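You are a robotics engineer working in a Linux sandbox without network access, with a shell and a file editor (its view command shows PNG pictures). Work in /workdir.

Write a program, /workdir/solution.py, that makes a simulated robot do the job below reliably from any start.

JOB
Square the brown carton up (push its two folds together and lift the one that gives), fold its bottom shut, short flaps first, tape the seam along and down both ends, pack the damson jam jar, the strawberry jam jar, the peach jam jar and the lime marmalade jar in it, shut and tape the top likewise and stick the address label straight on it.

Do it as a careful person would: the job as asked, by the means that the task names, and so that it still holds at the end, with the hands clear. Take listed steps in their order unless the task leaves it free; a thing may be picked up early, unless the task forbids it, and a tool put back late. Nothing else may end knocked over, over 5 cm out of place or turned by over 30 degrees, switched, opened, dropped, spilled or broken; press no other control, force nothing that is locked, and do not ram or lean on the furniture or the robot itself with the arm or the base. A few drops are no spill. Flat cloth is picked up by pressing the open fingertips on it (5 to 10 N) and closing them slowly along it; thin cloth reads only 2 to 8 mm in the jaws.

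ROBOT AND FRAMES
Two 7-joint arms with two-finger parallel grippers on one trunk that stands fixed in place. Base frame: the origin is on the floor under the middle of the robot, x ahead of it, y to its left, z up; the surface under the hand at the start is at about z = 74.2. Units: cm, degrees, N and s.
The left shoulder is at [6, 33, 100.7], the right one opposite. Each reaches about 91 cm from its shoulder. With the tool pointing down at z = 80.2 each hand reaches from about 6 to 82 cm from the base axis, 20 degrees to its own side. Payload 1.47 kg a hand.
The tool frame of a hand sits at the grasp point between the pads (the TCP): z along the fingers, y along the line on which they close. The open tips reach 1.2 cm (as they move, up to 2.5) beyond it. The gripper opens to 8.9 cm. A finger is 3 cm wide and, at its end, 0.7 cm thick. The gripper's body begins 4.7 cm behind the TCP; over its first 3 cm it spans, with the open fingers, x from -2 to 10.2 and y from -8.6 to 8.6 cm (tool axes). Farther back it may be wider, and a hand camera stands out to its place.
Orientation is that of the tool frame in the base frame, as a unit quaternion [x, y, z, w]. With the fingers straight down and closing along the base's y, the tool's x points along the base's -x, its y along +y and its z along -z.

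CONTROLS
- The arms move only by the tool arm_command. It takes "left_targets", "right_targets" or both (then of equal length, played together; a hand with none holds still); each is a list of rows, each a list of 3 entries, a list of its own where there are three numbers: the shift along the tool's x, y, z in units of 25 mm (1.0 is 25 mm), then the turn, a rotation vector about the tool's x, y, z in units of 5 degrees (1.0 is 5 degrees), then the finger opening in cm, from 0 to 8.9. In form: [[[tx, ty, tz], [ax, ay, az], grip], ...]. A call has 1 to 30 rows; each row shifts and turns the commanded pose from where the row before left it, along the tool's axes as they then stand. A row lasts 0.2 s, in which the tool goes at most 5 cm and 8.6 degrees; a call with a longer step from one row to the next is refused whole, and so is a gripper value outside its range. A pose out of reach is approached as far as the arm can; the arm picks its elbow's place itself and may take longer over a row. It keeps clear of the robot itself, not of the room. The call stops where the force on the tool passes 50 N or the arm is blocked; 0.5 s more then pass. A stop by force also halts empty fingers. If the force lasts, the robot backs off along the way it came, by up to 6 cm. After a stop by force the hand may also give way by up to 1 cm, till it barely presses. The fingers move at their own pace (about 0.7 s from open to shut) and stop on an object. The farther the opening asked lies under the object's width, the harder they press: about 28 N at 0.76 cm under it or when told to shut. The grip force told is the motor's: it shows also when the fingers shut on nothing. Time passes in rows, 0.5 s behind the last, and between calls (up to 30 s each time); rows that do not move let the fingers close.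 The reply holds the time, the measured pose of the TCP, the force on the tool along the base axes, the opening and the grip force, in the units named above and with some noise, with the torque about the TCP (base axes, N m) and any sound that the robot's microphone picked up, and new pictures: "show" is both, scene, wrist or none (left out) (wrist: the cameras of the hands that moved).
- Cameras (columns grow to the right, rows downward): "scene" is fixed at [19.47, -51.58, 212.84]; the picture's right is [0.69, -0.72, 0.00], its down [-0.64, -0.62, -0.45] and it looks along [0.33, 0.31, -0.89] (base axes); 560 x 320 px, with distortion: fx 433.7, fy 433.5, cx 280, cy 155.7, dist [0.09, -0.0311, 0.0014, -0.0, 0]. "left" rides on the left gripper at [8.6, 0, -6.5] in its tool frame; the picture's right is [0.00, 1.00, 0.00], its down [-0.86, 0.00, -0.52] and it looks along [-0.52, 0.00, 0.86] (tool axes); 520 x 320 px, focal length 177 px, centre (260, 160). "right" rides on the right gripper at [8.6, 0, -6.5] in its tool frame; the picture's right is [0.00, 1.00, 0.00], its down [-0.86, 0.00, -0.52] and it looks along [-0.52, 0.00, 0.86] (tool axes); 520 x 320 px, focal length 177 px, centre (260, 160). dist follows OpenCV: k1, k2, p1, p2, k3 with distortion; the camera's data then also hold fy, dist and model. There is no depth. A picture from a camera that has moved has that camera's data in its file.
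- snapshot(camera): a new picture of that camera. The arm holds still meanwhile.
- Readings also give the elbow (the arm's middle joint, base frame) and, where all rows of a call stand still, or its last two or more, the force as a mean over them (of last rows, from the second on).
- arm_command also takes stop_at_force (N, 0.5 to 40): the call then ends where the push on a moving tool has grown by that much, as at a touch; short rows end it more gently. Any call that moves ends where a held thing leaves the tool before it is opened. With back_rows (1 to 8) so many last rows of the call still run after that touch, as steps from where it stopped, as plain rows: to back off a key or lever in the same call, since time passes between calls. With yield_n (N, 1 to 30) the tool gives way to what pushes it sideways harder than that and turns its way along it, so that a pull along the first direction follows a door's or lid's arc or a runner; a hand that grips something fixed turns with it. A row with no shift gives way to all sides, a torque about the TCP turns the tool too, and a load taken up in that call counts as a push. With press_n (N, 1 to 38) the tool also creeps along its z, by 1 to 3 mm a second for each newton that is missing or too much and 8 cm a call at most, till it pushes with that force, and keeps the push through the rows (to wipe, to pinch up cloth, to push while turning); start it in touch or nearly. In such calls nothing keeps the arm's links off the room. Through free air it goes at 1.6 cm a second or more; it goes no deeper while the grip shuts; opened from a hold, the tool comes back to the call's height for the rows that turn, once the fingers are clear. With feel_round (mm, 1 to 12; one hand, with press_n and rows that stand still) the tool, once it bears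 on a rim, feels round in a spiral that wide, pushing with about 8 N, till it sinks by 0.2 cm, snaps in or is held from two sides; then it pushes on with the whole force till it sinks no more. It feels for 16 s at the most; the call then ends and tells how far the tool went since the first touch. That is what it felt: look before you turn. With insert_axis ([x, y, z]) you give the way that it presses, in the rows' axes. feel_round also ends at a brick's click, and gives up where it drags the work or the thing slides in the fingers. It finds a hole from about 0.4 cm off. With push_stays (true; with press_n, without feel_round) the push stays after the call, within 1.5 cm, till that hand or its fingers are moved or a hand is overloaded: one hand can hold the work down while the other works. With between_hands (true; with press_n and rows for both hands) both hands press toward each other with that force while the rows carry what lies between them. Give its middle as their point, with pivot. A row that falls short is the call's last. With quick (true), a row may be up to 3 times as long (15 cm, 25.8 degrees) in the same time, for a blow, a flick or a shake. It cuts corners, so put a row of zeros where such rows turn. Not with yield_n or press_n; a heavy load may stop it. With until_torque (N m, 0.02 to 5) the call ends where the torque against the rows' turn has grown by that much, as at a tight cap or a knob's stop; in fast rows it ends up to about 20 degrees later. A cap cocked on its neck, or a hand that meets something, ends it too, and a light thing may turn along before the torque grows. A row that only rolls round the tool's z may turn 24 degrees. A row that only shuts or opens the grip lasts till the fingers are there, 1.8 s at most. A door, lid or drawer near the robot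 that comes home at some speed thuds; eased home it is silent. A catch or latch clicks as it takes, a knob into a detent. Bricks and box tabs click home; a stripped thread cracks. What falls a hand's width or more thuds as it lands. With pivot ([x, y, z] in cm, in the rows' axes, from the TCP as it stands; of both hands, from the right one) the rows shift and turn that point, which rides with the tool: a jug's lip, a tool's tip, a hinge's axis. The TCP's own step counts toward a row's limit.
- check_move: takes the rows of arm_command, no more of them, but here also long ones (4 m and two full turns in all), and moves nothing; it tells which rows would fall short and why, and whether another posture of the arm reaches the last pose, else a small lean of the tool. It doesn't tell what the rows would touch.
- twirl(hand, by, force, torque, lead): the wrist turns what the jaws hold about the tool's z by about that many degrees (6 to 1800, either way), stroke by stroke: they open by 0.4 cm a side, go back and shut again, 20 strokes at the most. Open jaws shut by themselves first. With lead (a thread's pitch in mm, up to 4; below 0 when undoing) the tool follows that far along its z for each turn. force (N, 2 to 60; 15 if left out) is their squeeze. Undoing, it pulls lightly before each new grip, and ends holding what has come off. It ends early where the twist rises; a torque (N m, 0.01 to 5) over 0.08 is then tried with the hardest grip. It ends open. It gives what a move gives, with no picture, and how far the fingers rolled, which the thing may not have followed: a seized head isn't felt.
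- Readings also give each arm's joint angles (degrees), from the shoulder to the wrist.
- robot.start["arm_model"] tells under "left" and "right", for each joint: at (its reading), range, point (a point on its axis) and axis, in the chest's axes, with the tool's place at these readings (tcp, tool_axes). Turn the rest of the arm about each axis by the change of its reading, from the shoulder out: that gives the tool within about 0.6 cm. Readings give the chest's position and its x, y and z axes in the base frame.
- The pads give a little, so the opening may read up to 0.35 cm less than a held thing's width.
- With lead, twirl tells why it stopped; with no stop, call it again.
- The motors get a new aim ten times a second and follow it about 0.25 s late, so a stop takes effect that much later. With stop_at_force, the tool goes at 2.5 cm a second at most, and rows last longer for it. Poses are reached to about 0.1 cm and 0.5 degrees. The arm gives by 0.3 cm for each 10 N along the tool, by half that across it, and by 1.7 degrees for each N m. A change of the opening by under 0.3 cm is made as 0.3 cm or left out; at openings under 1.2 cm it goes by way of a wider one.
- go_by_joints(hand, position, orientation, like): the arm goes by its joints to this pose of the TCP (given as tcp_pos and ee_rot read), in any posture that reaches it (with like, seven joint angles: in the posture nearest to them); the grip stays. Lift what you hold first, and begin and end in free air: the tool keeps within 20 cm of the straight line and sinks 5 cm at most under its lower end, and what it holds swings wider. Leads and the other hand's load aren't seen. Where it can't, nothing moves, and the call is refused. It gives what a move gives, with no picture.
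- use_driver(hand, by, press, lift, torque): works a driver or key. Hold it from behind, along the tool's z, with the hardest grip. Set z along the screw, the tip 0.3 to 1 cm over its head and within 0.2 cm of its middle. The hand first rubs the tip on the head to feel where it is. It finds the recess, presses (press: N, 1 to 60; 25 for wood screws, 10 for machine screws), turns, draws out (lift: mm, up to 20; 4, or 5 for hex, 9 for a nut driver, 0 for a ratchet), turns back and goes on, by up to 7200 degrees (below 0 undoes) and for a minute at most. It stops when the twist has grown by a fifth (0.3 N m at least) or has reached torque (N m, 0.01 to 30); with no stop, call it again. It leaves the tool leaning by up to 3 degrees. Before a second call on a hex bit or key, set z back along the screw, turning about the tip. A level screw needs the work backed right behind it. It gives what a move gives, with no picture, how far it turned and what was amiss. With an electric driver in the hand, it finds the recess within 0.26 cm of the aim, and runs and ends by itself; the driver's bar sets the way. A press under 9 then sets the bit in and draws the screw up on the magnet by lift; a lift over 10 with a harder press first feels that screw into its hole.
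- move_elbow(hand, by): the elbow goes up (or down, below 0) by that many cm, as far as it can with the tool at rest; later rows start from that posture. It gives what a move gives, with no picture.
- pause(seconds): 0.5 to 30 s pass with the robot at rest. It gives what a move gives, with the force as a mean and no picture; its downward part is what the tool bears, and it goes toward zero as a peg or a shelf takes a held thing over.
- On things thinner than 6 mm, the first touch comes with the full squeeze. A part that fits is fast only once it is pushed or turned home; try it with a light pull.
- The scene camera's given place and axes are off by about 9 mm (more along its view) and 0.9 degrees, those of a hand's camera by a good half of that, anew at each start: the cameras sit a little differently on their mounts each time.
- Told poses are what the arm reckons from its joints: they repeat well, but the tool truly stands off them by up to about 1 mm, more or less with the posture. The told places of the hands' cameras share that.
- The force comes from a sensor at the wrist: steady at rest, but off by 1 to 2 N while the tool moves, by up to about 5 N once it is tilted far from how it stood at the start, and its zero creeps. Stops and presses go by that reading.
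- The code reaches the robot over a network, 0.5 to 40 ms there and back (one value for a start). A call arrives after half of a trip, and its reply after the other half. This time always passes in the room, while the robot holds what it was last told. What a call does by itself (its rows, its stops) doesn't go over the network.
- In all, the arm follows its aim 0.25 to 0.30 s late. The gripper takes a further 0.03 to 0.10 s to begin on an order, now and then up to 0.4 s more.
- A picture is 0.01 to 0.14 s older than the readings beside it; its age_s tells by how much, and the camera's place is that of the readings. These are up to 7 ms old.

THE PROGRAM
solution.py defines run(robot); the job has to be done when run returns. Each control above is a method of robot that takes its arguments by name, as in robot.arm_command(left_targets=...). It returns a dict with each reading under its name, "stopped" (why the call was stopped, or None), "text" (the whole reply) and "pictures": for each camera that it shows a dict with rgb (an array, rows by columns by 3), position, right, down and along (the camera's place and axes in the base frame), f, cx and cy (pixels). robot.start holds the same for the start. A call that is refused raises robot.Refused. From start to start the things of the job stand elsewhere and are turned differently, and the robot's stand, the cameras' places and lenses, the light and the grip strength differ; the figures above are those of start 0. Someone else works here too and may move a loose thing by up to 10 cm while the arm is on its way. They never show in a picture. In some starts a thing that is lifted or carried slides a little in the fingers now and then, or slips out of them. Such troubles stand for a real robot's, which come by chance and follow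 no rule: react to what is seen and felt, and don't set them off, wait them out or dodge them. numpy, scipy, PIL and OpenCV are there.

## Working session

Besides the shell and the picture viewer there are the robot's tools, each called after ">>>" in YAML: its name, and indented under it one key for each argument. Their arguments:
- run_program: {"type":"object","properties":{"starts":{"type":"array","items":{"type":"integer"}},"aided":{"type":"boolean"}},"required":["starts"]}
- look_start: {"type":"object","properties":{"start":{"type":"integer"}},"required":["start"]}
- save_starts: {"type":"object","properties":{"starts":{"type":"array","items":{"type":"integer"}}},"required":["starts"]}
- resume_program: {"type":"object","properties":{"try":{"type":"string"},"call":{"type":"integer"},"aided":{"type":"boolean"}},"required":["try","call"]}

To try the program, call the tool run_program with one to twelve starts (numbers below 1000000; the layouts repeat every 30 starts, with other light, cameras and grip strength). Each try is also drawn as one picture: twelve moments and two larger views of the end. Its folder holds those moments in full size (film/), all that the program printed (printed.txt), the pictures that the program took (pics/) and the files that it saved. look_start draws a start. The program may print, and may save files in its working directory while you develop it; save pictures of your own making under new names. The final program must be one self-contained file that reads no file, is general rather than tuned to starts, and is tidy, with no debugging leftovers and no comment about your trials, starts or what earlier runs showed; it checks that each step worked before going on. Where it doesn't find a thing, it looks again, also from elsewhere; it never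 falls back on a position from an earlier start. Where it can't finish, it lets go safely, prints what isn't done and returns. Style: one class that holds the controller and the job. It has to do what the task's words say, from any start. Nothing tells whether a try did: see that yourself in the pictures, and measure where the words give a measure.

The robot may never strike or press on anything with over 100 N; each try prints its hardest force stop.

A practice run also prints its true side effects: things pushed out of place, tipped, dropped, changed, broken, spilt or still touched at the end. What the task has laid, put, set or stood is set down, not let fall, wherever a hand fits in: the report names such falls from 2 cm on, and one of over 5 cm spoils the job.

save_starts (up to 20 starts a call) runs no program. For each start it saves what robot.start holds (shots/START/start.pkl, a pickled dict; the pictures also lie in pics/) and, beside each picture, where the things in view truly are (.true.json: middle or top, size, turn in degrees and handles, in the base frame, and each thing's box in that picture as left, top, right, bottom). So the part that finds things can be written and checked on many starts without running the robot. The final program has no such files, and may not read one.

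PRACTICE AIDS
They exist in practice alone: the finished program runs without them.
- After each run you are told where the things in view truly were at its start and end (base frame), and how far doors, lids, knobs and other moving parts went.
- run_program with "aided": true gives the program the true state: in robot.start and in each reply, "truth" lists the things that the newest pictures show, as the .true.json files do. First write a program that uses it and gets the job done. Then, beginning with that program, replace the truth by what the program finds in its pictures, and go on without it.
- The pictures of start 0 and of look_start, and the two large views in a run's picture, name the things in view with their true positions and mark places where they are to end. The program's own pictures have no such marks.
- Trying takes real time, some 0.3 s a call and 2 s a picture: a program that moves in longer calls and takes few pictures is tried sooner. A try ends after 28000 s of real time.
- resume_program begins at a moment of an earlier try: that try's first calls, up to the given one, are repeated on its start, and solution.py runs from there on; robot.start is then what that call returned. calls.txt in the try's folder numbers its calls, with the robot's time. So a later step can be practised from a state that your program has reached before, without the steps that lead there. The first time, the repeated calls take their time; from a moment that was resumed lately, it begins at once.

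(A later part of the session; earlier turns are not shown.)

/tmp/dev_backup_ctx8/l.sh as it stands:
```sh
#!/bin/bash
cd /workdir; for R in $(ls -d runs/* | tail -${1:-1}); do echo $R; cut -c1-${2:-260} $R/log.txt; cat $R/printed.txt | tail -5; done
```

```bash
cd /workdir; cat dev/p4_tape.py dev/p7_run.py
```

```text
    # ---------------------------------------------------------------- taping

    def holding_gun(self, s, h, tilt):
        """The right hand's pose with the roller at s along the seam, h above the lid, and the handle tilted ahead."""
        axes = tool_axes(self.v, sin(tilt) * self.u - cos(tilt) * Z) @ self.gun_axes.T
        return self.at(s, 0, LID + h) - axes @ self.roller, axes, 0.0

    def on_gun(self, lift, opening, lean=None):
        middle, yaw = self.gun
        axes = turned(Z, yaw) @ DOWN @ turned(Y, self.gun_lean if lean is None else lean)
        return middle + turned(Z, yaw) @ GUN_GRIP + lift * Z, axes, opening

    def over_gun(self):
        """The gun hanging nose down above its place."""
        return self.on_gun(22, 0)[0] - 2 * X, leaning(-X, 10, X), 0.0

    def take_gun(self):
        """Grip the gun by its handle and lift it. Where it has fallen close to something, the hand stands steeper."""
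        def spare(lean):
            return min(self.room_for(self.on_gun(0, 6.5, lean), 'tape gun'),
                       reach_left_over('right', self.on_gun(8, 6.5, lean)), 1.5)

        self.gun_lean = max((GUN_LEAN, 28, 14, 0), key=spare)
        self.go('right', self.over_gun(), ELBOW_FOR_TAPING)
        for _ in range(4):
            self.move(right=self.on_gun(8, 6.5))
            before, self.gun = self.gun, self.fit_gun(self.view('right')) or self.gun
            if np.linalg.norm(self.gun[0] - before[0]) < 1.5:
                break
        self.move(right=self.on_gun(4.5, 6.5))
        self.need(self.move(right=self.on_gun(0, 6.5), stop_at_force=12), 'the fingers came down on the tape gun')
        self.mark('at gun')
        self.need(1.7 < self.grip('right', 0) < 2.8, 'the fingers missed the handle of the tape gun')
        self.held, self.gun_home = ('right', 'tape gun'), self.gun_home or self.gun
        self.move(right=[self.on_gun(5, 0), self.over_gun()])
        self.mark('gun level')

    def gun_aside(self):
        return self.holding_gun(ROLLER_AT_WALL + 8, 12, 35)

    def set_elbow_for_pass(self):
        """Swing the right elbow to the middle of the places from which the pass ends with the joints within range."""
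        def ends_well(angles):
            elbow, forearm, bend, wrist = self.angles_after('right', angles, way)[3:]
            return elbow < 162 and 25 < forearm < 75 and bend > -80 and 80 < wrist < 150

        way = self.path({'right': [self.holding_gun(*station) for station in GUN_WAY]}, 3, 6, 1, False)['right']
        now = np.array(self.reading['right_joint angles'])
        good = list(filter(ends_well, (self.angles_after('right', now + [turn, 0, -turn, 0, turn, 0, 0], way[:1] * 3)
                                       for turn in range(-18, 61, 6))))
        self.mark('elbow', now, [angles[2] for angles in good])
        with contextlib.suppress(Refusal):
            self.go_by_joints('right', way[0], good[len(good) // 2] if good else now)

    def bring_gun(self):
        """Get the gun, well held, to the carton's right end."""
        self.put_gun_back()
        self.find_carton(beside_left=True)
        self.rest('right')
        self.find_gun()
        self.take_gun()
        self.need(self.find_gun_in_hand(), 'the tape gun hangs askew in the fingers')
        self.move(right=[self.gun_aside(), self.holding_gun(*GUN_WAY[0])], turn=6)
        self.set_elbow_for_pass()
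        self.need(self.find_gun_in_hand(), 'the tape gun hangs askew in the fingers')

    def put_gun_down(self):
        self.gun = self.gun_home
        self.move(right=self.over_gun(), turn=6)
        self.move(right=[self.on_gun(7, 0), self.on_gun(2.5, 0)])
        self.held = None
        self.move(right=self.on_gun(0, 0), step=0.7, hold=2)
        self.mark('gun down')
        self.grip('right', 6.5)
        self.move(right=[self.on_gun(7, 6.5), self.over_gun()[:2]])
        self.rest('right')

    def put_gun_back(self):
        """Lay the gun where it was taken from, and see that it lies there."""
        for _ in range(3 if self.gun_home else 0):
            if self.held:
                self.put_gun_down()
            self.find_gun()
            if np.linalg.norm(self.gun[0] - self.gun_home[0]) < 2 and cos(self.gun[1] - self.gun_home[1]) > cos(12):
                self.gun_home = None
                return
            self.take_gun()
        self.need(not self.gun_home, 'the tape gun would not stay in its place')

    def roller_place(self):
        position, axes = self.pose('right')
        place = position + axes @ self.roller - self.at(0, 0, LID)
        return np.array([place @ self.u, place[2]])

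    def roll_to(self, place, tilt, side, force, free):
        """Roll the gun to a place (s, h), pressed on card that faces at the angle `side` from u.

        Gives the card's push on the roller, along u and upward.
        """
        face = cos(side) * self.u + sin(side) * Z
        pose = self.holding_gun(*place, tilt)
        across = np.cross(self.v, pose[1] @ self.roller)
        give = ARM_GIVE * face + WRIST_GIVE * across * (across @ face)
        self.move(right=moved(pose, -force * give), step=0.5, turn=3, hold=1, on=True, must=False)
        push = self.force('right') - free
        self.mark('roll %.1f %.1f %d %d' % (*place, tilt, side) + ' f=%.1f,%.1f' % (push @ self.u, push[2]))
        return np.array([push @ self.u, push[2]])

    def roll_along(self, side, stations, force, free):
        """Roll over a flat face of the carton through stations (s or h, tilt). Tells whether the roller bears on it."""
        face, asked = np.array([cos(side), sin(side)]), force
        for station, tilt in stations:
            for _ in range(4):
                place = np.where(abs(face) > 0.5, self.roller_place(), station)
                push = self.roll_to(place, tilt, side, asked, free) @ face
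                if (place - self.roller_place()) @ face < 0.15:
                    asked = np.clip(asked + 0.6 * (force - push), force, 1.6 * force)
                if push > 0.65 * force:
                    break
        return push > 0.4 * force

    def roll_round(self, corner, first, tilts, free):
        """Roll round the edge where the roller's ways along two faces meet, from the face at the angle `first`.

        The push is light and the way widens when it grows, or the roller would lodge in the step under the lid.
        """
        centre, radius = corner - EDGE_RADIUS * np.sign(corner), EDGE_RADIUS
        for side, tilt in zip(np.linspace(first, first + 90, 6), np.linspace(*tilts, 6)):
            for _ in range(5):
                push = np.linalg.norm(self.roll_to(centre + radius * heading(side)[:2], tilt, side, 3, free))
                if push < 6:
                    break
                radius += 0.2

    def anchor(self):
        """Press the lid with the left fingertips beside the gun's way, as near the carton's middle as they reach."""
        u, v = self.u, self.v
        axes = tool_axes(0.73 * u - 0.46 * v - 0.5 * Z, v + 0.55 * Z)
        poses = [by_tips(self.at(s, 5.8, LID + 0.9), axes) for s in range(0, -7, -1)]
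        pose = next((pose for pose in poses if reach_left_over('left', pose) > 7), poses[-1])
        way = [moved(pose, 3 * Z - 5 * u), moved(pose, 1.2 * Z)]
        off_lid = (self.pose('left')[0] + 2.5 * Z - 1.5 * u,)
        if not self.move(left=[off_lid] + way, step=3, hold=2, on=True, must=False):
            self.shift('left', 12 * Z - 14 * u + 10 * v, must=False)
            self.go('left', moved(pose, 20 * Z - 16 * u + 10 * v), LEFT_POSTURE['anchoring'])
            self.move(left=way, step=3, hold=2, must=False)
        self.bear('left', -22 * Z, self.force('left'), travel=3)

    def tape_seam(self):
        """Roll the tape up the right end, along the seam and down the left end, and cut it there.

        Once the tape sticks, the gun is tied to the carton, so the pass goes on to the cut whatever happens.
        """
        u, v, gun, wall = self.u, self.v, self.holding_gun, ROLLER_AT_WALL
        self.move(right=[gun(wall + 2, -6, 3), gun(wall + 1.3, -6, 3)], step=2, hold=2)
        free = self.force('right')
        self.need(self.roll_along(0, [(-6, 3)] * 2, 6, free), 'the roller does not bear on the carton')
        self.roll_along(0, [(h, 3) for h in (-4.5, -3, -1.5)], 6, free)
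        middle = self.roller_place()[0] - wall
        self.roll_round(np.array([middle + wall, ROLLER_RADIUS + 0.2]), 0, (3, 18), free)
        self.roll_along(90, [(s, 18) for s in (9.3, 8, 6.3, 4.4, 2.5)], 9, free)
        self.mark('half way')
        self.anchor()
        self.mark('anchored')
        self.roll_along(90, [(middle + s, 24 - 2.8 * s) for s in (0, -2, -4, -6, -7.5, -8.8)], 8, free)
        self.roll_round(np.array([middle - wall, self.roller_place()[1]]), 90, (48, 54), free)
        self.roll_along(180, [(h, 54) for h in (-0.9, -2.4, -3.9, -5.4)], 6, free)
        self.mark('down near wall')
        self.sounds = ''
        for tilt in (54, 48, 44, 41, 38, 35):
            if 'snap' not in self.sounds:
                self.roll_along(180, [(-6.8, tilt)], 5, free)
        self.mark('tilted')
        self.move(right=gun(middle - wall - 3, -6.8, 42), step=1, hold=2, on=True, must=False)
        self.mark('off wall')
        self.move(right=[gun(-wall - 3, 4, 42), gun(-wall, 12, 42)], step=2, must=False)
        self.mark('cut')
        away = [(self.pose('left')[0] + by,) for by in (4.5 * Z - 2 * u, 10 * Z - 9 * u + 8 * v)]
        self.move(left=away, on=True, must=False)
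        self.shift('right', 4 * Z + 3 * X - 22 * Y, must=False)
        self.rest('left')
        self.go('right', self.gun_aside(), WRIST_ROLLED)

    def is_taped(self):
        """Look whether tape lies along the whole seam and down both ends."""
        def down_end(side):
            return [(side * (HALF_LENGTH + CARD), LID - depth) for depth in (1, 2, 3)]

        if not self.shows_tape(self.find_carton(), [(s, LID) for s in range(-9, 10, 3)]):
            return False
        right = self.look('right', self.at(HALF_LENGTH, 0, 3), 12 * self.u + 14 * Z - 6 * self.v, -self.v)
        self.rest('right')
        left = self.look_from_left_end(self.at(-HALF_LENGTH, 0, 3), 14 * Z - 15 * self.u)
        return self.shows_tape(right, down_end(1)) and self.shows_tape(left, down_end(-1))

    # ---------------------------------------------------------------- the job

    def square_carton(self):
        self.find_carton()
        if self.stance == 'flat':
            self.lay_out()
            self.square_up()

    def stand_on_flaps(self):
        if self.stance == 'lying':
            self.turn_carton((0, 1.4), 'on flaps', 15.8)
            self.find_carton()
        self.need(self.stance == 'on flaps', 'the carton did not stay on its flaps')

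    def shut_and_tape(self):
        """Fold the upper flaps, the short ones first, and tape their seam."""
        if self.free_flaps().min() > 70:
            if self.is_taped():
                return
            self.swivel_shut(*self.working_place())
        elif self.free_flaps()[1] < 15:
            self.swivel()
        if self.free_flaps()[0] < 30:
            self.fold_short_flaps(106 if self.packed else 118)
            self.find_carton(any_flaps=True)
            self.need(self.free_flaps()[0] > 30, 'the short flaps sprang back')
        if self.free_flaps()[1:].min() < 30:
            self.fold_long_flaps()
        free = self.hold_flaps_down()
        self.attempt(self.bring_gun, hands=['right'])
        self.need(self.bear('left', -18 * Z, free), 'the left hand lost the long flaps')
        self.tape_seam()
        self.attempt(self.put_gun_back, hands=['right'])
        self.need(self.is_taped(), 'the tape does not lie along the seam and down both ends')

    def look_without_gun(self):
        """Look how the carton and its flaps stand. By its outline alone, a taped lid might pass for upright flaps."""
        was_shut = self.free_flaps().min() > 70
        self.put_gun_back()
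        if self.shows_tape(self.find_carton(any_flaps=True), [(s, LID) for s in (-3, 0, 3)]) and was_shut:
            self.free_flaps()[:] = 90
            self.find_carton()

    def turn_over(self):
        if self.stance == 'on flaps':
            self.find_carton()
            self.swivel_shut(self.turning_place(), -Y)
            self.turn_carton((0, 0), 'lying', 15)
            self.find_carton()
        if self.stance == 'lying':
            self.turn_carton((-2.5, 1.5), 'upright', 14)
            self.find_carton()
        self.need(self.stance == 'upright', 'the carton did not turn over')

    def open_wide(self):
        if self.free_flaps()[1:].max() > -18:
            self.swivel()
            self.splay_long_flaps()
        self.look_into_carton(any_flaps=True)

    def withdraw(self, hands):
        """Take hands up and away; one that carries nothing opens and goes to its resting place."""
        for hand in hands:
            carries = self.carries(hand) or (hand == 'left' and self.label_in_hand)
            if not carries and self.aim[hand][2] == 0 and 0.2 < self.opening(hand) < 6:
                self.grip(hand, self.opening(hand) + 2)
            self.rise(hand, 102)
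            if not carries:
                self.grip(hand, 8.9)
                self.rest(hand)

    def attempt(self, step, look_again=None, hands=HANDS, tries=5):
        """Do a step; after trouble, draw back, look how things stand and try again."""
        for done in range(tries):
            try:
                if done:
                    self.withdraw(hands)
                    if look_again:
                        look_again()
                return step()
            except Trouble as trouble:
                self.mark('TROUBLE ' + str(trouble))
                if done == tries - 1:
                    raise

    def steps(self):
        """The steps of the job: what each is called, how it is done, and how to look things over before another try."""
        return [('looking the table over', self.survey, None), ('finding the jars', lambda: self.find_jars(JARS), None),
                ('squaring the carton up', self.square_carton, None),
                ('standing it bottom up', self.stand_on_flaps, self.find_carton),
                ('shutting and taping its bottom', self.shut_and_tape, self.look_without_gun),
                ('turning it over', self.turn_over, self.find_carton),
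                ('opening it wide', self.open_wide, functools.partial(self.find_carton, any_flaps=True)),
                *((f'packing the {name}', functools.partial(self.pack_jar, name), self.look_into_carton)
                  for name in JARS),
                ('shutting and taping its top', self.shut_and_tape, self.look_without_gun),
                ('sticking the label on', self.stick_label, self.find_carton)]

    def put_down(self):
        """Put back whatever the hands still carry."""
        if self.carries('right') == 'tape gun':
            self.put_gun_down()
        elif self.held:
            hand = self.held[0]
            self.rise(hand, 99)
            self.move(**{hand: [self.raised(hand, self.taken_at[:2], 99), moved(self.taken_at[:2], 4.5 * Z)]})
            self.set_jar_down(hand, self.taken_at, -Z)
        if self.label_in_hand:
            self.rise('left', 99)
            self.move(left=[self.on_feeder(*place) for place in ((4, 14, 0), (0, 0.7, 0), (0, 0.7, 3), (5, 1, 3))])
            self.label_in_hand = False

    def do_job(self):
        steps = self.steps()
        try:
            while steps:
                self.attempt(*steps[0][1:])
                self.mark('DONE ' + steps[0][0])
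                steps.pop(0)
        except Trouble as trouble:
            print(f'Stopped because {trouble}. Not done: {", ".join(step[0] for step in steps)}.')
        for step in (self.put_down, lambda: self.withdraw(['left']), lambda: self.withdraw(['right'])):
            try:
                self.attempt(step, tries=2)
            except Trouble as trouble:
                print(f'The hands may not be clear, because {trouble}.')
```

```bash
cd /workdir; cat dev/p5_jars.py
```

```text
    # ---------------------------------------------------------------- jars

    def jar_grasp(self, hand, name, place, tilts):
        """The roomiest pose in reach from which a hand grips a jar by its top: (merit, pose); or None."""
        found, ahead = [], bearing(place - SHOULDER[hand])
        for tilt, turn in itertools.product(tilts, range(-90, 91, 15)):
            toward = heading(ahead + turn)
            pose = place + (JAR_GRIP_HEIGHT - JAR_HEIGHT / 2) * Z, leaning(-toward, tilt, toward), 7.2
            if min(reach_left_over(hand, pose), reach_left_over(hand, moved(pose, 12 * Z))) > 2.5:
                room = self.room_for(pose, name)
                failed = sum(np.trace(pose[1].T @ axes) > 2.8 for axes in self.tried_grasps)
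                if room > -0.8:
                    merit = min(room, 2.5) + 2 * min(room, 0.8) - abs(turn) / 100 - tilt / 60 - 1.5 * failed
                    found.append((merit, pose))
        return max(found, key=lambda one: one[0], default=None)

    def search_table(self, names):
        """Look over the table from one place after another, till these jars are found. Gives those that are not."""
        for hand, ahead, left, back in (('left', -6, 34, 8), ('left', 4, 40, 16), ('right', -6, 14, 8),
                                        ('left', -8, 26, 20), ('right', -4, -22, 8)):
            if set(names) - set(self.jars):
                self.note_jars(self.look(hand, self.mat + [ahead, left, 0], [-back, 0, 38]))
                self.rest(hand)
        return [name for name in names if name not in self.jars]

    def find_jars(self, names):
        for name in self.search_table(names):
            raise Trouble(f'the {name} is not to be seen standing on the table')

    def sight_jar(self, hand, name):
        """Look where a jar is now, from where the hand is or else from nearby. Gives how far it has moved."""
        before = self.jars.pop(name)
        self.note_jars(self.view(hand))
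        for offset in ([-15, 0, 26], [-8, 10, 33], [-8, -10, 33]):
            if name not in self.jars:
                self.rise(hand, 97)
                self.note_jars(self.look(hand, before, offset))
        self.need(name in self.jars, f'the {name} is not where it was')
        return self.jars[name] - before

    def under_label(self, place):
        """Whether a jar stands partly under the end of the label that overhangs its feeder."""
        if not self.label:
            return False
        return all(abs((place - self.label[0]) @ turned(Z, self.label[1]))[:2] < LABEL_HALF_SIZE[:2] + JAR_RADIUS)

    def take_jar(self, hand, name, tilts):
        """Grip a jar and lift it over the others; the left hand makes way. Tells whether the jar was within reach."""
        for _ in range(5):
            grasp = self.jar_grasp(hand, name, self.jars[name], tilts)
            if grasp is None:
                return False
            pose, fingers = grasp[1], grasp[1][1][:, 2]
            self.tried_grasps.append(pose[1])
            if hand == 'right' and pose[0][1] + 30 > self.pose('left')[0][1]:
                self.shift('left', (pose[0][1] + 31 - self.pose('left')[0][1]) * Y)
            self.rise(hand, 99)
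            self.move(**{hand: [self.raised(hand, moved(pose, -10 * fingers), 99), moved(pose, -10 * fingers)]})
            off = self.sight_jar(hand, name)
            if np.linalg.norm(off) < 1.5:
                break
            self.tried_grasps.pop()
        pose, place = moved(pose, off), self.jars.pop(name)
        self.move(**{hand: [moved(pose, -10 * fingers), moved(pose, -4.5 * fingers)]})
        self.need(self.move(**{hand: pose}, stop_at_force=6), f'the fingers came down on the {name}')
        self.tried_grasps = []
        self.need(3.5 < self.grip(hand, 0) < 5.5, f'the fingers missed the {name}')
        self.mark('jar gripped')
        self.held, self.taken_at = (hand, name), pose
        self.lifted.add(name)
        if self.under_label(place):
            self.shift(hand, 0.3 * Z - 3.5 * heading(self.label[1]), step=1)
        self.shift(hand, 9.5 * Z, step=3)
        return True

    def set_jar_down(self, hand, pose, way_in):
        """Lower the jar along a direction till it stands, let it go, and draw the hand out the same way.

        A jar that has slid in the fingers lands early; a second touch tells that from a mere jolt.
        """
        for _ in range(2):
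            landed = not self.move(**{hand: (pose[0] + 1.5 * way_in, pose[1])}, stop_at_force=4)
            early = self.pose(hand)[0][2] - pose[0][2]
            self.mark('jar down')
            if early < 1:
                break
        self.need(landed and early < 4, 'a jar did not get down to its place')
        self.held = None
        self.grip(hand, self.opening(hand) + 1.2)
        self.shift(hand, -9 * way_in, step=2)

    def hand_on(self, name, tilt):
        """Let the left hand stand its jar where the right one reaches it."""
        found, held_at = [], np.degrees(np.arccos(min(1, -self.aim['left'][1][2, 2])))
        for x, y in itertools.product(range(-12, 4, 3), range(13, 42, 3)):
            place = self.mat + [x, y, JAR_HEIGHT / 2]
            if all(np.linalg.norm(place - there) > 7.5 for there in self.jars.values()):
                put = self.jar_grasp('left', name, place, [held_at])
                take = put and self.jar_grasp('right', name, place, [tilt])
                if take:
                    on_edge = abs(y - MAT_HALF_SIZE[1]) < 2.6
                    found.append((min(put[0], take[0]) + 0.02 * x - 2 * on_edge, put[1], place))
        self.need(found, f'there is no free place for the {name} that both hands reach')
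        _, pose, place = max(found, key=lambda one: one[0])
        self.move(left=(pose[0] + 9.5 * Z, pose[1]), step=3.5, turn=6)
        self.shift('left', -5 * Z)
        self.set_jar_down('left', pose, -Z)
        self.jars[name] = place
        self.rest('left')

    def pack_jar(self, name):
        """Stand a jar at a free place in the carton. The hand leans inward so that its links pass the short flap."""
        def room(slot):
            return min([6] + [np.linalg.norm(slot[:2] - other) for other in self.packed.values()])

        if name in self.packed:
            return
        s, t, tilt = max(np.array(JAR_SLOTS), key=room)
        if not self.held:
            self.find_jars([name])
            if not self.take_jar('right', name, [tilt]):
                self.rest('right')
                self.take_jar('left', name, (0, 20, 35, 48))
        if self.carries('left'):
            self.hand_on(name, tilt)
            self.take_jar('right', name, [tilt])
        self.jars.pop(name, None)
        self.need(self.held, f'the {name} is out of reach')
        lean = turned(self.v, -12 * np.sign(s))
        pose = self.at(s, t, JAR_GRIP_HEIGHT + 0.2 - SHORT_HINGE), lean @ leaning(-self.v, tilt, self.v)
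        way_in = -lean @ Z
        lifted = self.raised('right', self.pose('right'), 99)
        self.move(right=[lifted, (pose[0] - 19 * way_in, pose[1])], step=3.5, turn=6)
        self.mark('over carton')
        self.set_jar_down('right', pose, way_in)
        self.shift('right', 10 * Z)
        self.rest('left')
        self.look_into_carton()
        if name not in self.packed:
            self.need(self.search_table([name]), f'the {name} still stands on the table')
            self.packed[name] = np.array([s, t])
```

```bash
cd /workdir; cat dev/p3_box.py
```

```text
    # ---------------------------------------------------------------- places

    def at(self, s, t, h):
        return self.middle + s * self.u + t * self.v + h * Z

    def set_carton(self, place, u, state):
        self.middle = np.array([place[0], place[1], MAT_TOP + MIDDLE_HEIGHT[state]])
        self.u, self.v, self.stance = u, np.cross(Z, u), state
        self.possible_stances.add(state)

    def room_for(self, pose, touching):
        """How far a hand at this pose stays from the things on the table, but for the one that it is to touch."""
        def gap(middle, half, yaw=0):
            beyond = abs((points - middle) @ turned(Z, yaw)) - half
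            return (np.linalg.norm(np.maximum(beyond, 0), axis=1) + np.minimum(beyond.max(1), 0)).min()

        points = pose[0] + hand_outline(pose[2]) @ pose[1].T
        lean = self.free_flaps().min()
        top, width = LID + FLAP * (lean < 70), HALF_WIDTH + CARD + FLAP * sin(max(0, -lean))
        gaps = {'leaflets': gap(self.mat + [33, 0, 10], [15, 80, 10]),
                'carton': gap(self.at(0, 0, top - 12), [HALF_LENGTH + CARD, width, 12], bearing(self.u))}
        if self.gun:
            gaps['tape gun'] = gap(self.gun[0], [15.3, 6.3, 2.9], self.gun[1])
        if self.label:
            gaps['feeder'] = gap(self.label[0] + 2.6 * heading(self.label[1]) - 4 * Z, [5.9, 6, 4.2], self.label[1])
            gaps['label'] = gap(self.label[0] + 0.8 * Z, LABEL_HALF_SIZE + [0.5, 0.5, 1.4], self.label[1])
        for name, place in self.jars.items():
            apart = np.linalg.norm((points - place)[:, :2], axis=1) - JAR_RADIUS
            gaps[name] = np.maximum(apart, points[:, 2] - place[2] - JAR_HEIGHT / 2).min()
        return min(size for name, size in gaps.items() if name != touching)

    def best_on_mat(self, merit):
        return max((self.mat + [x, y, 0] for x in range(-8, 5) for y in range(-5, 8)), key=merit)

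    def turning_place(self):
        """Where both hands have reach and room at the carton's ends all through a turn."""
        def merit(place):
            poses = [item for roll, height in ((ROLL, 8.9), (ROLL + 90, 7.4))
                     for item in self.clamping(place + height * Z, -Y, roll, 12).items()]
            spare = [min(reach_left_over(hand, pose) - 1.5, self.room_for(pose, 'carton'), 2) for hand, pose in poses]
            return min(spare) + 0.1 * sum(spare) - 0.03 * (place[0] - 57) ** 2 - 0.004 * (place[1] - self.mat[1]) ** 2

        return self.best_on_mat(merit)

    def working_place(self):
        """Place and direction of the carton that suit the left hand's hold and the right hand's pass with the gun."""
        def merit(place):
            left, right = (np.linalg.norm((place - SHOULDER[hand])[:2]) for hand in HANDS)
            jars = min((np.linalg.norm((place - jar)[:2]) for jar in self.jars.values()), default=30)
            return -(max(0, left - 77) ** 2 + 0.3 * max(0, 74 - left) ** 2 + 2 * (right - 57) ** 2
                     + 2 * max(0, 25 - jars) ** 2 + 0.05 * (place[1] - self.mat[1]) ** 2
                     + 30 * (place[0] < self.mat[0] - 7))

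        place = self.best_on_mat(merit)
        return place, heading(bearing(place - SHOULDER['right']) - 54.5)

    # ---------------------------------------------------------------- squaring up and turning

    def lay_out(self):
        """Slide the flat carton, under two fingertips, to where both hands can get at its folds."""
        goal = np.array([np.clip(57, self.mat[0] - 7, self.mat[0] - 1), self.mat[1] - 3.7, self.middle[2]])
        for _ in range(4):
            if np.linalg.norm(self.middle - goal) < 1.3 and abs(bearing(self.v)) < 3:
                return
            touch = by_tips(self.at(0, 0, 0), leaning(X, 0, self.v), 7)
            self.move(right=[moved(touch, 12 * Z), moved(touch, 2 * Z)])
            self.move(right=moved(touch, -Z), stop_at_force=4)
            self.move(right=(np.r_[goal[:2], self.pose('right')[0][2]], DOWN), step=1, turn=3, press_n=6)
            self.shift('right', 6 * Z)
            self.mark('dragged')
            self.set_carton(goal, -Y, 'flat')
            self.find_carton()
        self.need(np.linalg.norm(self.middle - goal) < 3, 'the flat carton would not slide into place')

    def square_up(self):
        """Push the folds together, lift the right one, and fold the walls over till they stay square."""
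        u, v = self.u, self.v
        back = np.interp(np.linalg.norm((self.middle - SHOULDER['left'])[:2]), [76, 90], [0, 25])

        def left_axes(tilt):
            return turned(u, back * np.interp(tilt, [8, 40], [1, 0.6])) @ leaning(-u, tilt, v)

        def squeeze(force, rows, lift=0.0):
            self.move(left=(None,), right=(self.pose('right')[0] + lift * Z,), rows=rows, press_n=force,
                      between_hands=True)
            return np.linalg.norm(self.tips('left') - self.tips('right'))

        start = {hand: by_tips(self.at(-SIDE[hand] * (FLAT_HALF_LENGTH + 1.7), 0, 0.9), axes)
                 for hand, axes in (('left', left_axes(8)), ('right', leaning(-u, 3, v)))}
        self.move(**{hand: [moved(pose, 14 * Z), pose] for hand, pose in start.items()})
        for hand in HANDS:
            self.shift(hand, -3 * Z, stop_at_force=3)
            lowest = self.tips(hand)[2] - 1.5 * abs(start[hand][1][2, 0])
            self.need(lowest < MAT_TOP + 0.6, 'a hand came down on the flat carton')
            self.shift(hand, 0.1 * Z)
        self.mark('floor')
        squeeze(12, 8)
        flat = squeeze(12, 4, lift=1)
        self.mark('flat')
        squeeze(22, 5)
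        for force, lift in ((22, 3), (28, 0), (33, 0), (38, 0), (38, 1)):
            gave = squeeze(force, 8, lift) < flat - 0.3
            self.mark('lifted')
            if gave:
                break
        self.need(gave, 'no fold of the carton gave')
        self.possible_stances.add('lying')
        squeeze(7, 8)
        self.mark('eased')
        stop = self.tips('left')
        hinge = stop + (2 * HALF_LENGTH + 0.9) * u
        hinge[2] = MAT_TOP + CARD
        first = np.degrees(np.arcsin((self.tips('right')[2] + 0.75 - hinge[2]) / (2 * HALF_WIDTH)))

        def slide(angle):
            return u * np.interp(angle, [25, 70], [0, 7])

        def on_fold(angle, off=0.0):
            axes = leaning(u, np.interp(angle, [20, 60, 85, 135], [-3, 10, 5, -30]), v)
            fold = hinge + slide(angle) + (2 * HALF_WIDTH + off) * (cos(angle) * u + sin(angle) * Z)
            return by_tips(fold + 0.95 * axes[:, 1] + np.interp(angle, [20, 50], [0.75, 1.4]) * axes[:, 2], axes)

        angles = np.linspace(first, 86, 13)[1:]
        self.move(left=[by_tips(stop + slide(a), left_axes(np.interp(a, [35, 85], [8, 40]))) for a in angles],
                  right=[on_fold(a) for a in angles])
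        self.mark('arc')
        self.move(left=[(self.pose('left')[0] - 3 * u + 14 * Z,), (self.pose('left')[0] - 14 * u + 24 * Z,)])
        self.move(right=[on_fold(a) for a in np.linspace(90, 131, 11)], on=True)
        self.mark('over')
        self.call('pause', seconds=8)
        way = [on_fold(*step) for step in ((126, 0.6), (122, 1), (118, 1.4), (114, 1.8), (110, 2.4), (106, 3.2))]
        self.move(right=way + [moved(way[-1], 3 * u + 10 * Z)], on=True)
        self.mark('released')
        self.set_carton(hinge + slide(90) - (HALF_LENGTH + 1.5) * u, u, 'lying')
        self.find_carton()
        self.need(self.stance == 'lying', 'the carton sprang back flat')

    @staticmethod
    def clamping(point, u, roll, gap):
        """Both hands' shut fingers on the carton's ends, `gap` from a point between them and rolled about u."""
        v = np.cross(Z, u)
        out, poses = cos(roll) * Z + sin(roll) * v, {}
        for hand in HANDS:
            axes = tool_axes(SIDE[hand] * cos(40) * u - sin(40) * out, cos(roll) * v - sin(roll) * Z)
            pad = 0.7 * axes[:, 1] * np.sign(axes[:, 1] @ out)
            poses[hand] = by_tips(point - SIDE[hand] * gap * u - pad, axes)
        return poses

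    def turn_carton(self, hold, state, carry):
        """Take the carton between the hands and turn it a quarter, its near side going up.

        `hold` is the (t, h) of the points on its ends, and `carry` how high they are carried.
        """
        def both(poses, **options):
            return self.move(**{hand: [pose[hand] for pose in poses] for hand in HANDS}, **options)

        clamp, point, u, half = self.clamping, self.at(0, *hold), self.u, HALF_LENGTH + CARD
        for hand, pose in clamp(point + 28 * Z, u, ROLL, half + 8).items():
            self.go(hand, pose, ELBOW_WIDE[hand])
        both([clamp(point + 9 * Z, u, ROLL, half + 3)])
        self.need(both([clamp(point, u, ROLL, half + 2)], stop_at_force=10), 'a hand came down on the carton')
        both([clamp(point, u, ROLL, half + 0.3)], step=0.6)
        self.move(left=(None,), right=(None,), rows=8, press_n=10, between_hands=True)
        self.mark('clamped')
        slack = [self.pose(hand)[0] - pose[0] for hand, pose in clamp(point, u, ROLL, half).items()]
        point, half = point + (slack[0] + slack[1]) / 2, half + (slack[1] - slack[0]) @ u / 2
        self.set_carton(self.turning_place(), -Y, state)
        end = self.at(0, hold[1], -hold[0])
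        way = [clamp(np.r_[(point + (end - point) * f)[:2], MAT_TOP + carry], unit(u + (self.u - u) * f),
                     90 * f + ROLL, half) for f in np.linspace(0, 1, 13)]
        both(way, step=2, press_n=10, between_hands=True)
        self.mark('turned')
        apart = np.linalg.norm(self.tips('left') - self.tips('right'))
        self.need(apart > 2 * half - 2, 'the carton slipped out of the hands')
        both([clamp(end + 0.3 * Z, self.u, ROLL + 90, half)], step=2, press_n=10, between_hands=True)
        both([clamp(end - 0.4 * Z, self.u, ROLL + 90, half)], step=0.3)
        self.mark('down')
        both([clamp(end, self.u, ROLL + 90, half + 1.6)], step=0.8)
        both([clamp(end + 16 * Z - 5 * X, self.u, 0, half + 4)])
        for hand in HANDS:
            self.rest(hand)

    def swivel(self):
        """Drag the open carton by its near long flap to the working place."""
        place, u = self.working_place()
        start, first = self.middle, self.u
        if np.linalg.norm((place - start)[:2]) < 2.5 and first @ u > cos(4):
            return

        def on_flap(f, back, opening):
            along, lean = unit(first + (u - first) * f), self.free_flaps()[1]
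            across = np.cross(Z, along)
            flap = cos(lean) * Z + sin(lean) * across
            hinge = np.r_[(start + (place - start) * f)[:2], start[2] + LONG_HINGE] - (HALF_WIDTH + CARD / 2) * across
            return by_tips(hinge + (3 + back) * flap, tool_axes(-flap, along))[:2] + (opening,)

        self.move(right=[on_flap(0, 9, 4), on_flap(0, 0, 4)])
        self.need(0.2 < self.grip('right', 0) < 0.7, 'the right hand missed the near flap')
        self.mark('pinched')
        self.move(right=[on_flap(f, 0, 0) for f in np.linspace(0, 1, 9)], step=1.5, turn=5)
        self.grip('right', 4)
        self.move(right=on_flap(1, 9, 4))
        self.set_carton(place, u, self.stance)
        self.find_carton()

    def swivel_shut(self, place, direction):
        """Drag the shut carton to a place and a direction, the hands pressing on opposite corners of its lid."""
        def on_lid(hand, f, height):
            u = unit(self.u + (direction - self.u) * f)
            middle, v = self.middle + (place - self.middle) * [f, f, 0], np.cross(Z, u)
            axes = leaning(-u, 40, v) if hand == 'left' else leaning(-v, 25, v)
            return by_tips(middle - SIDE[hand] * (8.2 * u + 4.6 * v) + (LID + height) * Z, axes)

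        for far, askew in ((3, 8), (4, 15), (6, 20)):
            if np.linalg.norm((place - self.middle)[:2]) < far and self.u @ direction > cos(askew):
                return
            self.move(**{hand: [on_lid(hand, 0, 12), on_lid(hand, 0, 1.6)] for hand in HANDS}, hold=2)
            height = {}
            for hand in HANDS:
                self.need(self.bear(hand, -6 * Z, self.force(hand)), 'a hand missed the lid of the carton')
                height[hand] = self.aim[hand][0][2] - on_lid(hand, 0, 0)[0][2]
            self.mark('on lid')
            self.move(**{hand: [on_lid(hand, f, height[hand]) for f in np.linspace(0, 1, 9)] for hand in HANDS},
                      step=1.2, turn=4, on=True)
            self.mark('swivelled')
            self.move(**{hand: on_lid(hand, 1, 10) for hand in HANDS})
            self.rest('left')
            self.set_carton(place, direction, self.stance)
            self.find_carton()

    # ---------------------------------------------------------------- flaps

    def free_flaps(self):
        return self.leans[self.free_end(self.stance)]

    @staticmethod
    def against_flap(hinge, out, axes, angle, radius):
        """Shut fingers on a flap that stands `angle` from upright, to fold it away from the side `out`."""
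        along, face = cos(angle) * Z - sin(angle) * out, cos(angle) * out + sin(angle) * Z
        flat = np.degrees(np.arctan2(-axes[2, 2], -axes[:, 2] @ out))
        radius = min(5.6, radius + 1.5 * (1 - cos(angle - flat)) * np.sign(flat - angle))
        off = CARD + 1.5 * abs(face @ axes[:, 0]) + 0.7 * abs(face @ axes[:, 1])
        return by_tips(hinge + radius * along + off * face, axes)

    def pinching_flap(self, angle, opening, back=0.0, s=-7, slant=60):
        """The left hand on the far long flap, which leans in by an angle; the fingers slant toward its right end."""
        along, face = cos(angle) * Z - sin(angle) * self.v, cos(angle) * self.v + sin(angle) * Z
        axes = tool_axes(sin(slant) * self.u - cos(slant) * along, along)
        tips = self.at(s, HALF_WIDTH, LONG_HINGE) + CARD / 2 * face + 4.9 * along
        return by_tips(tips - back * axes[:, 2], axes)[:2] + (opening,)

    def pinch_far_flap(self, pose):
        self.move(left=pose, step=2)
        self.need(0.2 < self.grip('left', 0) < 0.7, 'the left hand missed the far flap')
        self.mark('pinched')

    def fold_short_flaps(self, over):
        """Fold both short flaps in at once, and so far that they stay low when let go."""
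        u = self.u
        back = np.interp(np.linalg.norm((self.middle - SHOULDER['right'])[:2]), [55, 61, 66], [5, 16, 24])
        axes = {'left': leaning(-u, 40, u), 'right': leaning(-self.v, back, u)}

        def way(hand, angles):
            hinge = self.at(-SIDE[hand] * HALF_LENGTH, 5 * sin(back) * (hand == 'right'), SHORT_HINGE)
            return [self.against_flap(hinge, -SIDE[hand] * u, axes[hand], angle, 4.6) for angle in angles]

        self.move(**{hand: [moved(way(hand, [-18])[0], 5.5 * Z)] + way(hand, [-18]) for hand in HANDS})
        self.mark('short ready')
        self.move(**{hand: way(hand, np.linspace(0, over, 9)) for hand in HANDS}, step=1.2)
        self.mark('short over')
        self.call('pause', seconds=20)
        self.move(**{hand: way(hand, over - np.arange(15, 61, 15)) for hand in HANDS}, step=1.5, on=True)
        self.move(left=(self.pose('left')[0] + 10 * Z - 10 * u + 8 * self.v,), right=(self.pose('right')[0] + 10 * Z,))
        self.free_flaps()[0] = 55
        self.mark('short released')

    def fold_long_flaps(self):
        """Fold the long flaps over the short ones; the right hand ends holding the near one down."""
        u, v, (near, far) = self.u, self.v, -self.free_flaps()[1:]

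        def on_short_flaps(height, opening):
            return by_tips(self.at(0, -2.4, LONG_HINGE + height), leaning(u, 0, -v), opening)

        def on_near_flap(s, angle):
            return self.against_flap(self.at(s, -HALF_WIDTH, LONG_HINGE), -v, leaning(-v, 25, -v), angle, 4.9)

        ready = self.pinching_flap(-far, 4, back=4)
        self.go('left', self.raised('left', ready, 106), LEFT_POSTURE['pinching'])
        self.move(left=[moved(ready, 5 * Z), ready], right=[on_short_flaps(10, 8.9), on_short_flaps(4.5, 8.9)])
        self.move(right=[on_short_flaps(3, 8.9), on_short_flaps(1.5, 8.2), on_short_flaps(-0.4, 7.6)], step=1)
        self.mark('shorts held')
        self.pinch_far_flap(self.pinching_flap(-far, 4))
        folding = [self.pinching_flap(angle, 0) for angle in np.linspace(-far, 56, 9)[1:]]
        if not self.move(left=folding, turn=5, stop_at_force=13):
            self.move(left=self.pinching_flap(-far, 0), turn=5)
            self.need(False, 'the far flap would not fold')
        self.mark('far flap')
        self.move(right=on_short_flaps(2, 7.6), step=1)
        ready = on_near_flap(-2, -20 - near)
        self.move(right=[on_short_flaps(10, 7.6), moved(ready, 9 * Z - 2.5 * v), moved(ready, -2.5 * v), ready])
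        self.mark('near ready')
        self.move(right=[on_near_flap(-2, angle) for angle in np.arange(75, -near - 1, -15)[::-1]], step=1.2)
        self.mark('near flap')
        self.move(right=[on_near_flap(-2, angle) for angle in (60, 45, 25)]
                  + [on_near_flap(4.5, angle) for angle in (25, 45, 60, 75, 90, 96)], step=1.5, on=True)
        self.mark('near held')
        self.move(left=[self.pinching_flap(angle, 0) for angle in (48, 40, 30)], turn=5, on=True)
        self.grip('left', 2.5)
        self.move(left=self.pinching_flap(30, 2.5, back=6), step=2)

    def hold_flaps_down(self):
        """Press both half shut long flaps flat with the left hand's two fingers. Gives its reading of no touch."""
        def on_long_flaps(angle):
            axes = leaning(-self.u, 50, Z)
            t, h = HALF_WIDTH - 5.2 * sin(angle) + CARD * cos(angle), LONG_HINGE + 5.2 * cos(angle) + CARD * sin(angle)
            return by_tips(self.at(-6, 0, h) + 1.5 * axes[:, 0], axes, min(8.9, 2 * t))

        if np.linalg.norm(self.tips('left') - self.middle) > 30:
            self.rest('right')
            self.go('left', moved(on_long_flaps(20), 12 * Z), LEFT_POSTURE['pressing'])
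        self.move(left=[moved(on_long_flaps(20), 4 * Z), on_long_flaps(20)])
        free = self.force('left')
        self.mark('over')
        self.move(left=[on_long_flaps(angle) for angle in (30, 45, 60, 75, 90, 93)], step=0.6, hold=2)
        self.free_flaps()[:] = 90
        self.mark('hold')
        if self.tips('right')[2] < self.middle[2] + LID + 5:
            self.shift('right', 12 * Z - 10 * self.v)
        self.need(self.bear('left', -18 * Z, free), 'the left hand missed the long flaps')
        self.mark('shut')
        over_lid = self.tips('left')[2] - self.middle[2] - LID
        self.need(over_lid < (1.05 if self.packed else 1.4), 'the long flaps do not lie flat')
        return free

    def splay_long_flaps(self):
        """Bend both long flaps outward at once, to make room for the gripper."""
        def on_near_flap(angle):
            hinge = self.at(0, -HALF_WIDTH - CARD, LONG_HINGE)
            return self.against_flap(hinge, self.v, leaning(-self.v, 8, -self.v), angle, 4.9)

        def on_far_flap(angle, opening, back=0.0):
            return self.pinching_flap(-0.9 * angle, opening, back, s=-4, slant=50)

        def bend(angles, **options):
            self.move(left=[on_far_flap(angle, 0) for angle in angles], right=[on_near_flap(angle) for angle in angles],
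                      step=1.3, turn=5, **options)

        first = -self.free_flaps()[2]
        self.move(left=[on_far_flap(first, 4, 12), on_far_flap(first, 4, 5)],
                  right=[moved(on_near_flap(-14), 6 * Z), on_near_flap(-14)])
        self.pinch_far_flap(on_far_flap(first, 4))
        bend(np.linspace(first, 70, 7), must=False)
        self.mark('splayed')
        self.call('pause', seconds=6)
        bend((55, 40, 25), on=True)
        self.leans[1, 1:] = -33, -28
        self.grip('left', 3)
        self.move(left=[on_far_flap(25, 3, 5), on_far_flap(25, 3, 14)],
                  right=[on_near_flap(5), moved(on_near_flap(5), 10 * Z)])
        self.rest('left')
```

```bash
cd /workdir; cat dev/p6_label.py; grep -n 'gun in hand\|TROUBLE\|gun fit' runs/090_start262/log.txt | head -40; cat dev/kv.py; cat dev/l.sh
```

```text
    # ---------------------------------------------------------------- the label

    @staticmethod
    def holding_label(tips, along, pitch, opening=0.0):
        """The left hand with one fingertip over the other, pointing along the label and pitched down."""
        return by_tips(tips, tool_axes(cos(pitch) * along - sin(pitch) * Z, np.cross(along, Z)))[:2] + (opening,)

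    def find_label(self):
        place = self.label[0] if self.label else self.mat + [10, 31, 7]
        for offset in ([-6, 0, 22], [-6, 0, 22], [-10, 0, 38], [-10, 15, 38]):
            found = self.fit_label(self.look('left', place, offset), LABEL_HEIGHT)
            if found and np.linalg.norm(found[0] - place) < 4:
                self.label = found
                return
            place = found[0] if found else place
        self.need(False, 'the address label is not to be seen on its feeder')

    def on_feeder(self, back, up, opening):
        along = heading(self.label[1])
        tips = self.label[0] + (LABEL_GRIP - LABEL_HALF_SIZE[0] - back) * along + up * Z
        return self.holding_label(tips, along, 20, opening)

    def take_label(self):
        """Pinch the end of the label that stands out from the feeder, and peel it off."""
        self.rest('left')
        self.find_label()
        self.move(left=[self.on_feeder(7, 10, 3), self.on_feeder(3, 0.6, 3)])
        self.need(self.move(left=self.on_feeder(0, 0.5, 3), stop_at_force=5), 'the fingers ran into the label feeder')
        self.grip('left', 0)
        self.mark('label gripped')
        peeling = [self.on_feeder(back, up, 0) for back, up in ((-0.1, 1.2), (0, 2), (0.3, 3.5), (1, 5))]
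        self.move(left=peeling, step=0.5)
        self.move(left=self.on_feeder(4, 14, 0), step=2)
        self.label_in_hand = True

    def find_label_in_hand(self):
        """Find the carton, and how far the label has slid in the left fingers: ahead, to the left, and round."""
        fingers, camera = self.pose('left')[1][:, 2], self.pose('left')[1][:, 0]
        along = turned(camera, -LABEL_DROOP) @ fingers
        plane = np.column_stack([along, -camera, np.cross(camera, along)])
        stripe = self.tips('left') + (LABEL_STRIPE - LABEL_GRIP) * along
        view = self.find_carton(beside_left=True)
        for offset in (12 * self.u + 16 * Z, 16 * self.u - 4 * self.v + 12 * Z, None):
            over_label = {**view, 'place': (view['place'] - stripe) @ plane, 'axes': plane.T @ view['axes']}
            for slide in self.stripes(over_label, 0):
                self.mark('label in hand', slide)
                if np.linalg.norm(slide[:2]) < 3:
                    return slide * (abs(slide) > [1, 1, 3])
            if offset is not None:
                view = self.look('right', stripe, offset, -self.v)
        self.label_in_hand = False
        self.need(False, 'the label is not in the fingers')

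    def dabbing(self, s, t, height):
        back = np.interp(np.linalg.norm((self.middle - SHOULDER['right'])[:2]), [60, 68], [0, 20])
        return by_tips(self.at(s, t, LID + height), leaning(-self.v, back, self.v))

    def dab(self, places):
        """Press the right fingertips on the lid at one place (s, t) after another, and keep them on the last.

        Stroking would drag the carton over the mat.
        """
        self.move(right=[self.dabbing(*places[0], 3), self.dabbing(*places[0], 0.3)], hold=2)
        free = self.force('right')
        self.need(self.bear('right', -8 * Z, free), 'the right hand missed the lid')
        depth = (self.aim['right'][0] - self.dabbing(*places[0], 0)[0])[2]
        self.move(right=[self.dabbing(*place, depth + lift) for one, other in zip(places, places[1:])
                         for place, lift in ((one, 1.1), (other, 1.1), (other, 0), (other, 0))], rows=2, on=True)
        self.mark('dabbed')
        self.need((self.force('right') - free)[2] > 3, 'the right hand missed the lid')

    def lay_label(self):
        """Lay the label on the lid from its far end on, and let it go while the right hand holds it down."""
        self.move(left=self.holding_label(self.at(-16, 0, LID + 12), self.u, 48), step=3.5)
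        ahead, left, turn = self.find_label_in_hand()
        along = turned(Z, -turn) @ self.u
        stripe = self.at(LABEL_STRIPE - LABEL_HALF_SIZE[0], 0, LID)
        free_length = 2 * LABEL_HALF_SIZE[0] - LABEL_GRIP + ahead
        far_end = stripe - left * np.cross(Z, along) + (2 * LABEL_HALF_SIZE[0] - LABEL_STRIPE + 0.2) * along

        def laying(angle):
            return self.holding_label(far_end + (free_length - 0.15) * (sin(angle) * Z - cos(angle) * along), along, 48)

        self.move(right=self.dabbing(9, -3, 12))
        self.move(left=[moved(laying(59), 3.5 * Z), moved(laying(59), Z)], step=2.5)
        self.move(left=[laying(angle) for angle in (59, 48, 36, 24, 14, 8)], step=0.6)
        self.mark('laid')
        self.dab([(s, 0) for s in (4.9, 3.7, 2.5, 1.3)])
        self.grip('left', 1.5)
        self.label_in_hand, self.label_laid = False, True
        self.shift('left', 0.8 * Z - 3 * along, step=0.4)
        self.shift('left', 10 * Z - 6 * along)
        self.mark('let go')
        self.shift('right', 3 * Z, on=True)
        self.rest('left')

    def stick_label(self):
        if not self.label_laid:
            if not self.label_in_hand:
                self.take_label()
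            self.lay_label()
        lane = np.linspace(5, -5, 9)
        self.dab([(s, 0) for s in lane[3:]] + [(s, 3) for s in lane[::-1]] + [(s, -3) for s in lane])
        self.shift('right', 10 * Z)
        self.grip('right', 8.9)
        found = self.fit_label(self.find_carton(), self.middle[2] + LID)
        self.need(found, 'the label is not to be seen on the carton')
        self.mark('label on lid', np.array([self.u, self.v]) @ (found[0] - self.middle), (found[1] - bearing(self.u) + 90) % 180 - 90)
        self.need(abs(heading(found[1]) @ self.v) < sin(8), 'the label sits askew')
3:21 gun fit [ 72.62 -58.26  11.5 ] 0.89
72:139 gun fit [ 72.57 -58.29  12.07] 0.89
73:143 gun fit [ 72.46 -58.35  11.51] 0.93
76:148 gun in hand [80.65 -2.47  3.21] 0.75
77:148 TROUBLE the tape gun hangs askew in the fingers L[-4.9,-0.2,5.8] F[-0.7,-0.3,17.4] w3.6 [75,37,-31,95,87,5,-68] R[26.8,-30.6,10.9] F[-0.4,-1.5,-4.4] w2.2 [-29,31,4,72,2,68,-27] roller[35.0,-28.2,-6.6]
79:158 gun fit [ 72.66 -58.22  11.52] 0.88
82:164 gun fit [ 72.67 -58.25  11.61] 0.89
83:168 gun fit [ 72.51 -58.19  11.21] 0.93
86:173 gun in hand [79.65 -2.7   3.35] 0.76
87:173 TROUBLE the tape gun hangs askew in the fingers L[-4.9,-0.2,5.8] F[-1.5,-0.0,17.6] w3.6 [75,37,-31,95,87,5,-67] R[26.7,-30.5,10.9] F[-0.4,-0.6,-4.6] w2.2 [-28,31,3,73,2,67,-26] roller[35.1,-28.1,-6.2]
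89:183 gun fit [ 72.78 -58.19  11.89] 0.89
91:189 gun fit [ 72.68 -58.24  11.67] 0.89
92:193 gun fit [ 72.68 -58.23  11.4 ] 0.93
95:198 gun in hand [80.16 -2.8   3.34] 0.78
96:198 TROUBLE the tape gun hangs askew in the fingers L[-4.9,-0.2,5.8] F[-1.0,-0.2,17.5] w3.7 [75,37,-30,95,87,5,-67] R[27.0,-30.3,10.8] F[-0.3,-0.2,-3.5] w2.2 [-29,31,4,71,2,67,-26] roller[35.3,-27.8,-6.2]
98:208 gun fit [ 72.73 -58.2   11.73] 0.89
100:214 gun fit [ 72.72 -58.23  11.74] 0.89
101:218 gun fit [ 72.58 -58.27  11.3 ] 0.92
104:223 gun in hand [79.4  -1.5   2.74] 0.74
105:223 TROUBLE the tape gun hangs askew in the fingers L[-4.9,-0.3,5.8] F[-2.0,-0.1,17.7] w3.7 [74,37,-30,95,87,5,-67] R[26.7,-30.4,10.9] F[-0.2,-0.4,-3.8] w2.2 [-29,30,3,73,2,67,-26] roller[35.1,-28.1,-7.4]
107:233 gun fit [ 72.68 -58.01  11.7 ] 0.89
109:239 gun fit [ 72.71 -57.97  11.84] 0.89
110:243 gun fit [ 72.57 -58.02  11.33] 0.92
113:248 gun in hand [76.29 -2.71  3.27] 0.76
114:248 TROUBLE the tape gun hangs askew in the fingers L[-4.9,-0.3,5.8] F[-1.6,-0.4,17.4] w3.7 [74,37,-30,95,86,4,-67] R[26.5,-30.2,10.9] F[0.3,-0.9,-3.5] w2.2 [-28,30,3,73,2,67,-26] roller[35.6,-27.3,-5.6]
115:248 TROUBLE the tape gun hangs askew in the fingers L[-4.9,-0.3,5.8] F[-1.6,-0.4,17.4] w3.7 [74,37,-30,95,86,4,-67] R[26.5,-30.2,10.9] F[0.3,-0.9,-3.5] w2.2 [-28,30,3,73,2,67,-26] roller[35.6,-27.3,-5.6]
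117:262 gun fit [ 72.77 -57.96  11.14] 0.89
130:287 gun fit [ 72.77 -57.95  11.18] 0.88
131:291 gun fit [ 72.62 -57.98  10.79] 0.93
134:296 gun in hand [74.86 -2.49  3.12] 0.77
135:296 TROUBLE the tape gun hangs askew in the fingers L[-5.0,0.0,5.9] F[0.2,-0.3,16.8] w3.2 [53,32,-6,105,33,-10,-23] R[26.6,-30.0,10.9] F[0.0,0.0,-3.2] w2.2 [-28,30,3,73,2,66,-26] roller[35.9,-26.8,-5.6]
137:306 gun fit [ 72.78 -57.95  10.85] 0.89
140:312 gun fit [ 72.77 -57.91  10.93] 0.88
141:316 gun fit [ 72.67 -57.99  10.48] 0.92
144:321 gun in hand [78.9  -2.33  3.39] 0.78
145:321 TROUBLE the tape gun hangs askew in the fingers L[-5.0,0.0,5.9] F[-0.4,-0.6,16.9] w3.3 [53,32,-5,105,33,-10,-23] R[26.6,-29.9,10.9] F[-0.0,-0.1,-3.3] w2.2 [-28,30,3,73,2,67,-26] roller[35.3,-27.3,-6.4]
147:331 gun fit [ 72.91 -58.01  10.83] 0.89
150:337 gun fit [ 72.89 -58.01  10.81] 0.89
151:341 gun fit [ 72.78 -58.03  10.48] 0.93
154:346 gun in hand [76.96 -2.68  3.3 ] 0.77
# offline helpers for saved views
import glob,pickle,sys
exec(''.join(open(f).read() for f in sorted(glob.glob('/workdir/dev/p[0-9]_*.py'))))
from PIL import Image
np.set_printoptions(precision=2,suppress=True,linewidth=200)
import os,re
NEW_WHITE=True
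WHITES=pickle.load(open('/workdir/dev/whites.pkl','rb')) if os.path.exists('/workdir/dev/whites.pkl') else {}
def kload(f):
    d=pickle.load(open(f,'rb'))
    if NEW_WHITE and not (d['white']==1).all(): d['white']=WHITES.get((int(re.search(r'start(\d+)',f).group(1)),d['hand']),d['white'])
    v=d['view']; v['rgb']=v['rgb'].astype(np.float32)/255; v['hsv']=cv2.cvtColor(v['rgb']*d['white'],cv2.COLOR_RGB2HSV) if os.environ.get('OLD') else balanced(v['rgb'],d['white']); return v,d
def overlay(v,shapes=(),mask=None):
    im=(v['rgb']*255).astype(np.uint8).copy()
    if mask is not None: im[mask]=(0.5*im[mask]+np.array([127,0,127])).astype(np.uint8)
    for sh in shapes:
        m=(drawn(v,sh)>0.5).astype(np.uint8); cs,_=cv2.findContours(m,cv2.RETR_LIST,cv2.CHAIN_APPROX_NONE); cv2.drawContours(im,cs,-1,(0,0,255),1)
    return im
def sheet(ims,cols,out='/workdir/v/a.png',scale=1):
    h=max(i.shape[0] for i in ims); w=max(i.shape[1] for i in ims); rows=-(-len(ims)//cols); S=np.zeros((rows*h,cols*w,3),np.uint8)
    for k,i in enumerate(ims): S[k//cols*h:k//cols*h+i.shape[0],k%cols*w:k%cols*w+i.shape[1]]=i
    if scale!=1: S=cv2.resize(S,None,fx=scale,fy=scale,interpolation=cv2.INTER_AREA if scale<1 else cv2.INTER_LINEAR)
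    Image.fromarray(S).save(out)
class Off(CartonPacker):
    def __init__(s,d=None):
        if d: s.mat=d['mat']; s.middle,s.u,s.stance,s.leans=d['box']; s.v=np.cross(Z,s.u); s.jars={}; s.packed=[]; s.gun=d.get('gun')
    def mark(s,tag,*v): print('  ',tag,*[np.round(x,2) if x is not None and not isinstance(x,str) else x for x in v])
#!/bin/bash
# l.sh RUN first last [width]: log lines of a range of calls
awk -v a=$2 -v b=$3 '{n=$1; if($1=="!!") n=$2} n~/^[0-9]+$/{p=(n>=a&&n<=b)} p' /workdir/runs/$1/log.txt | sed -E 's/; the commanded pose is now the measured one//' | cut -c1-${4:-200}
```

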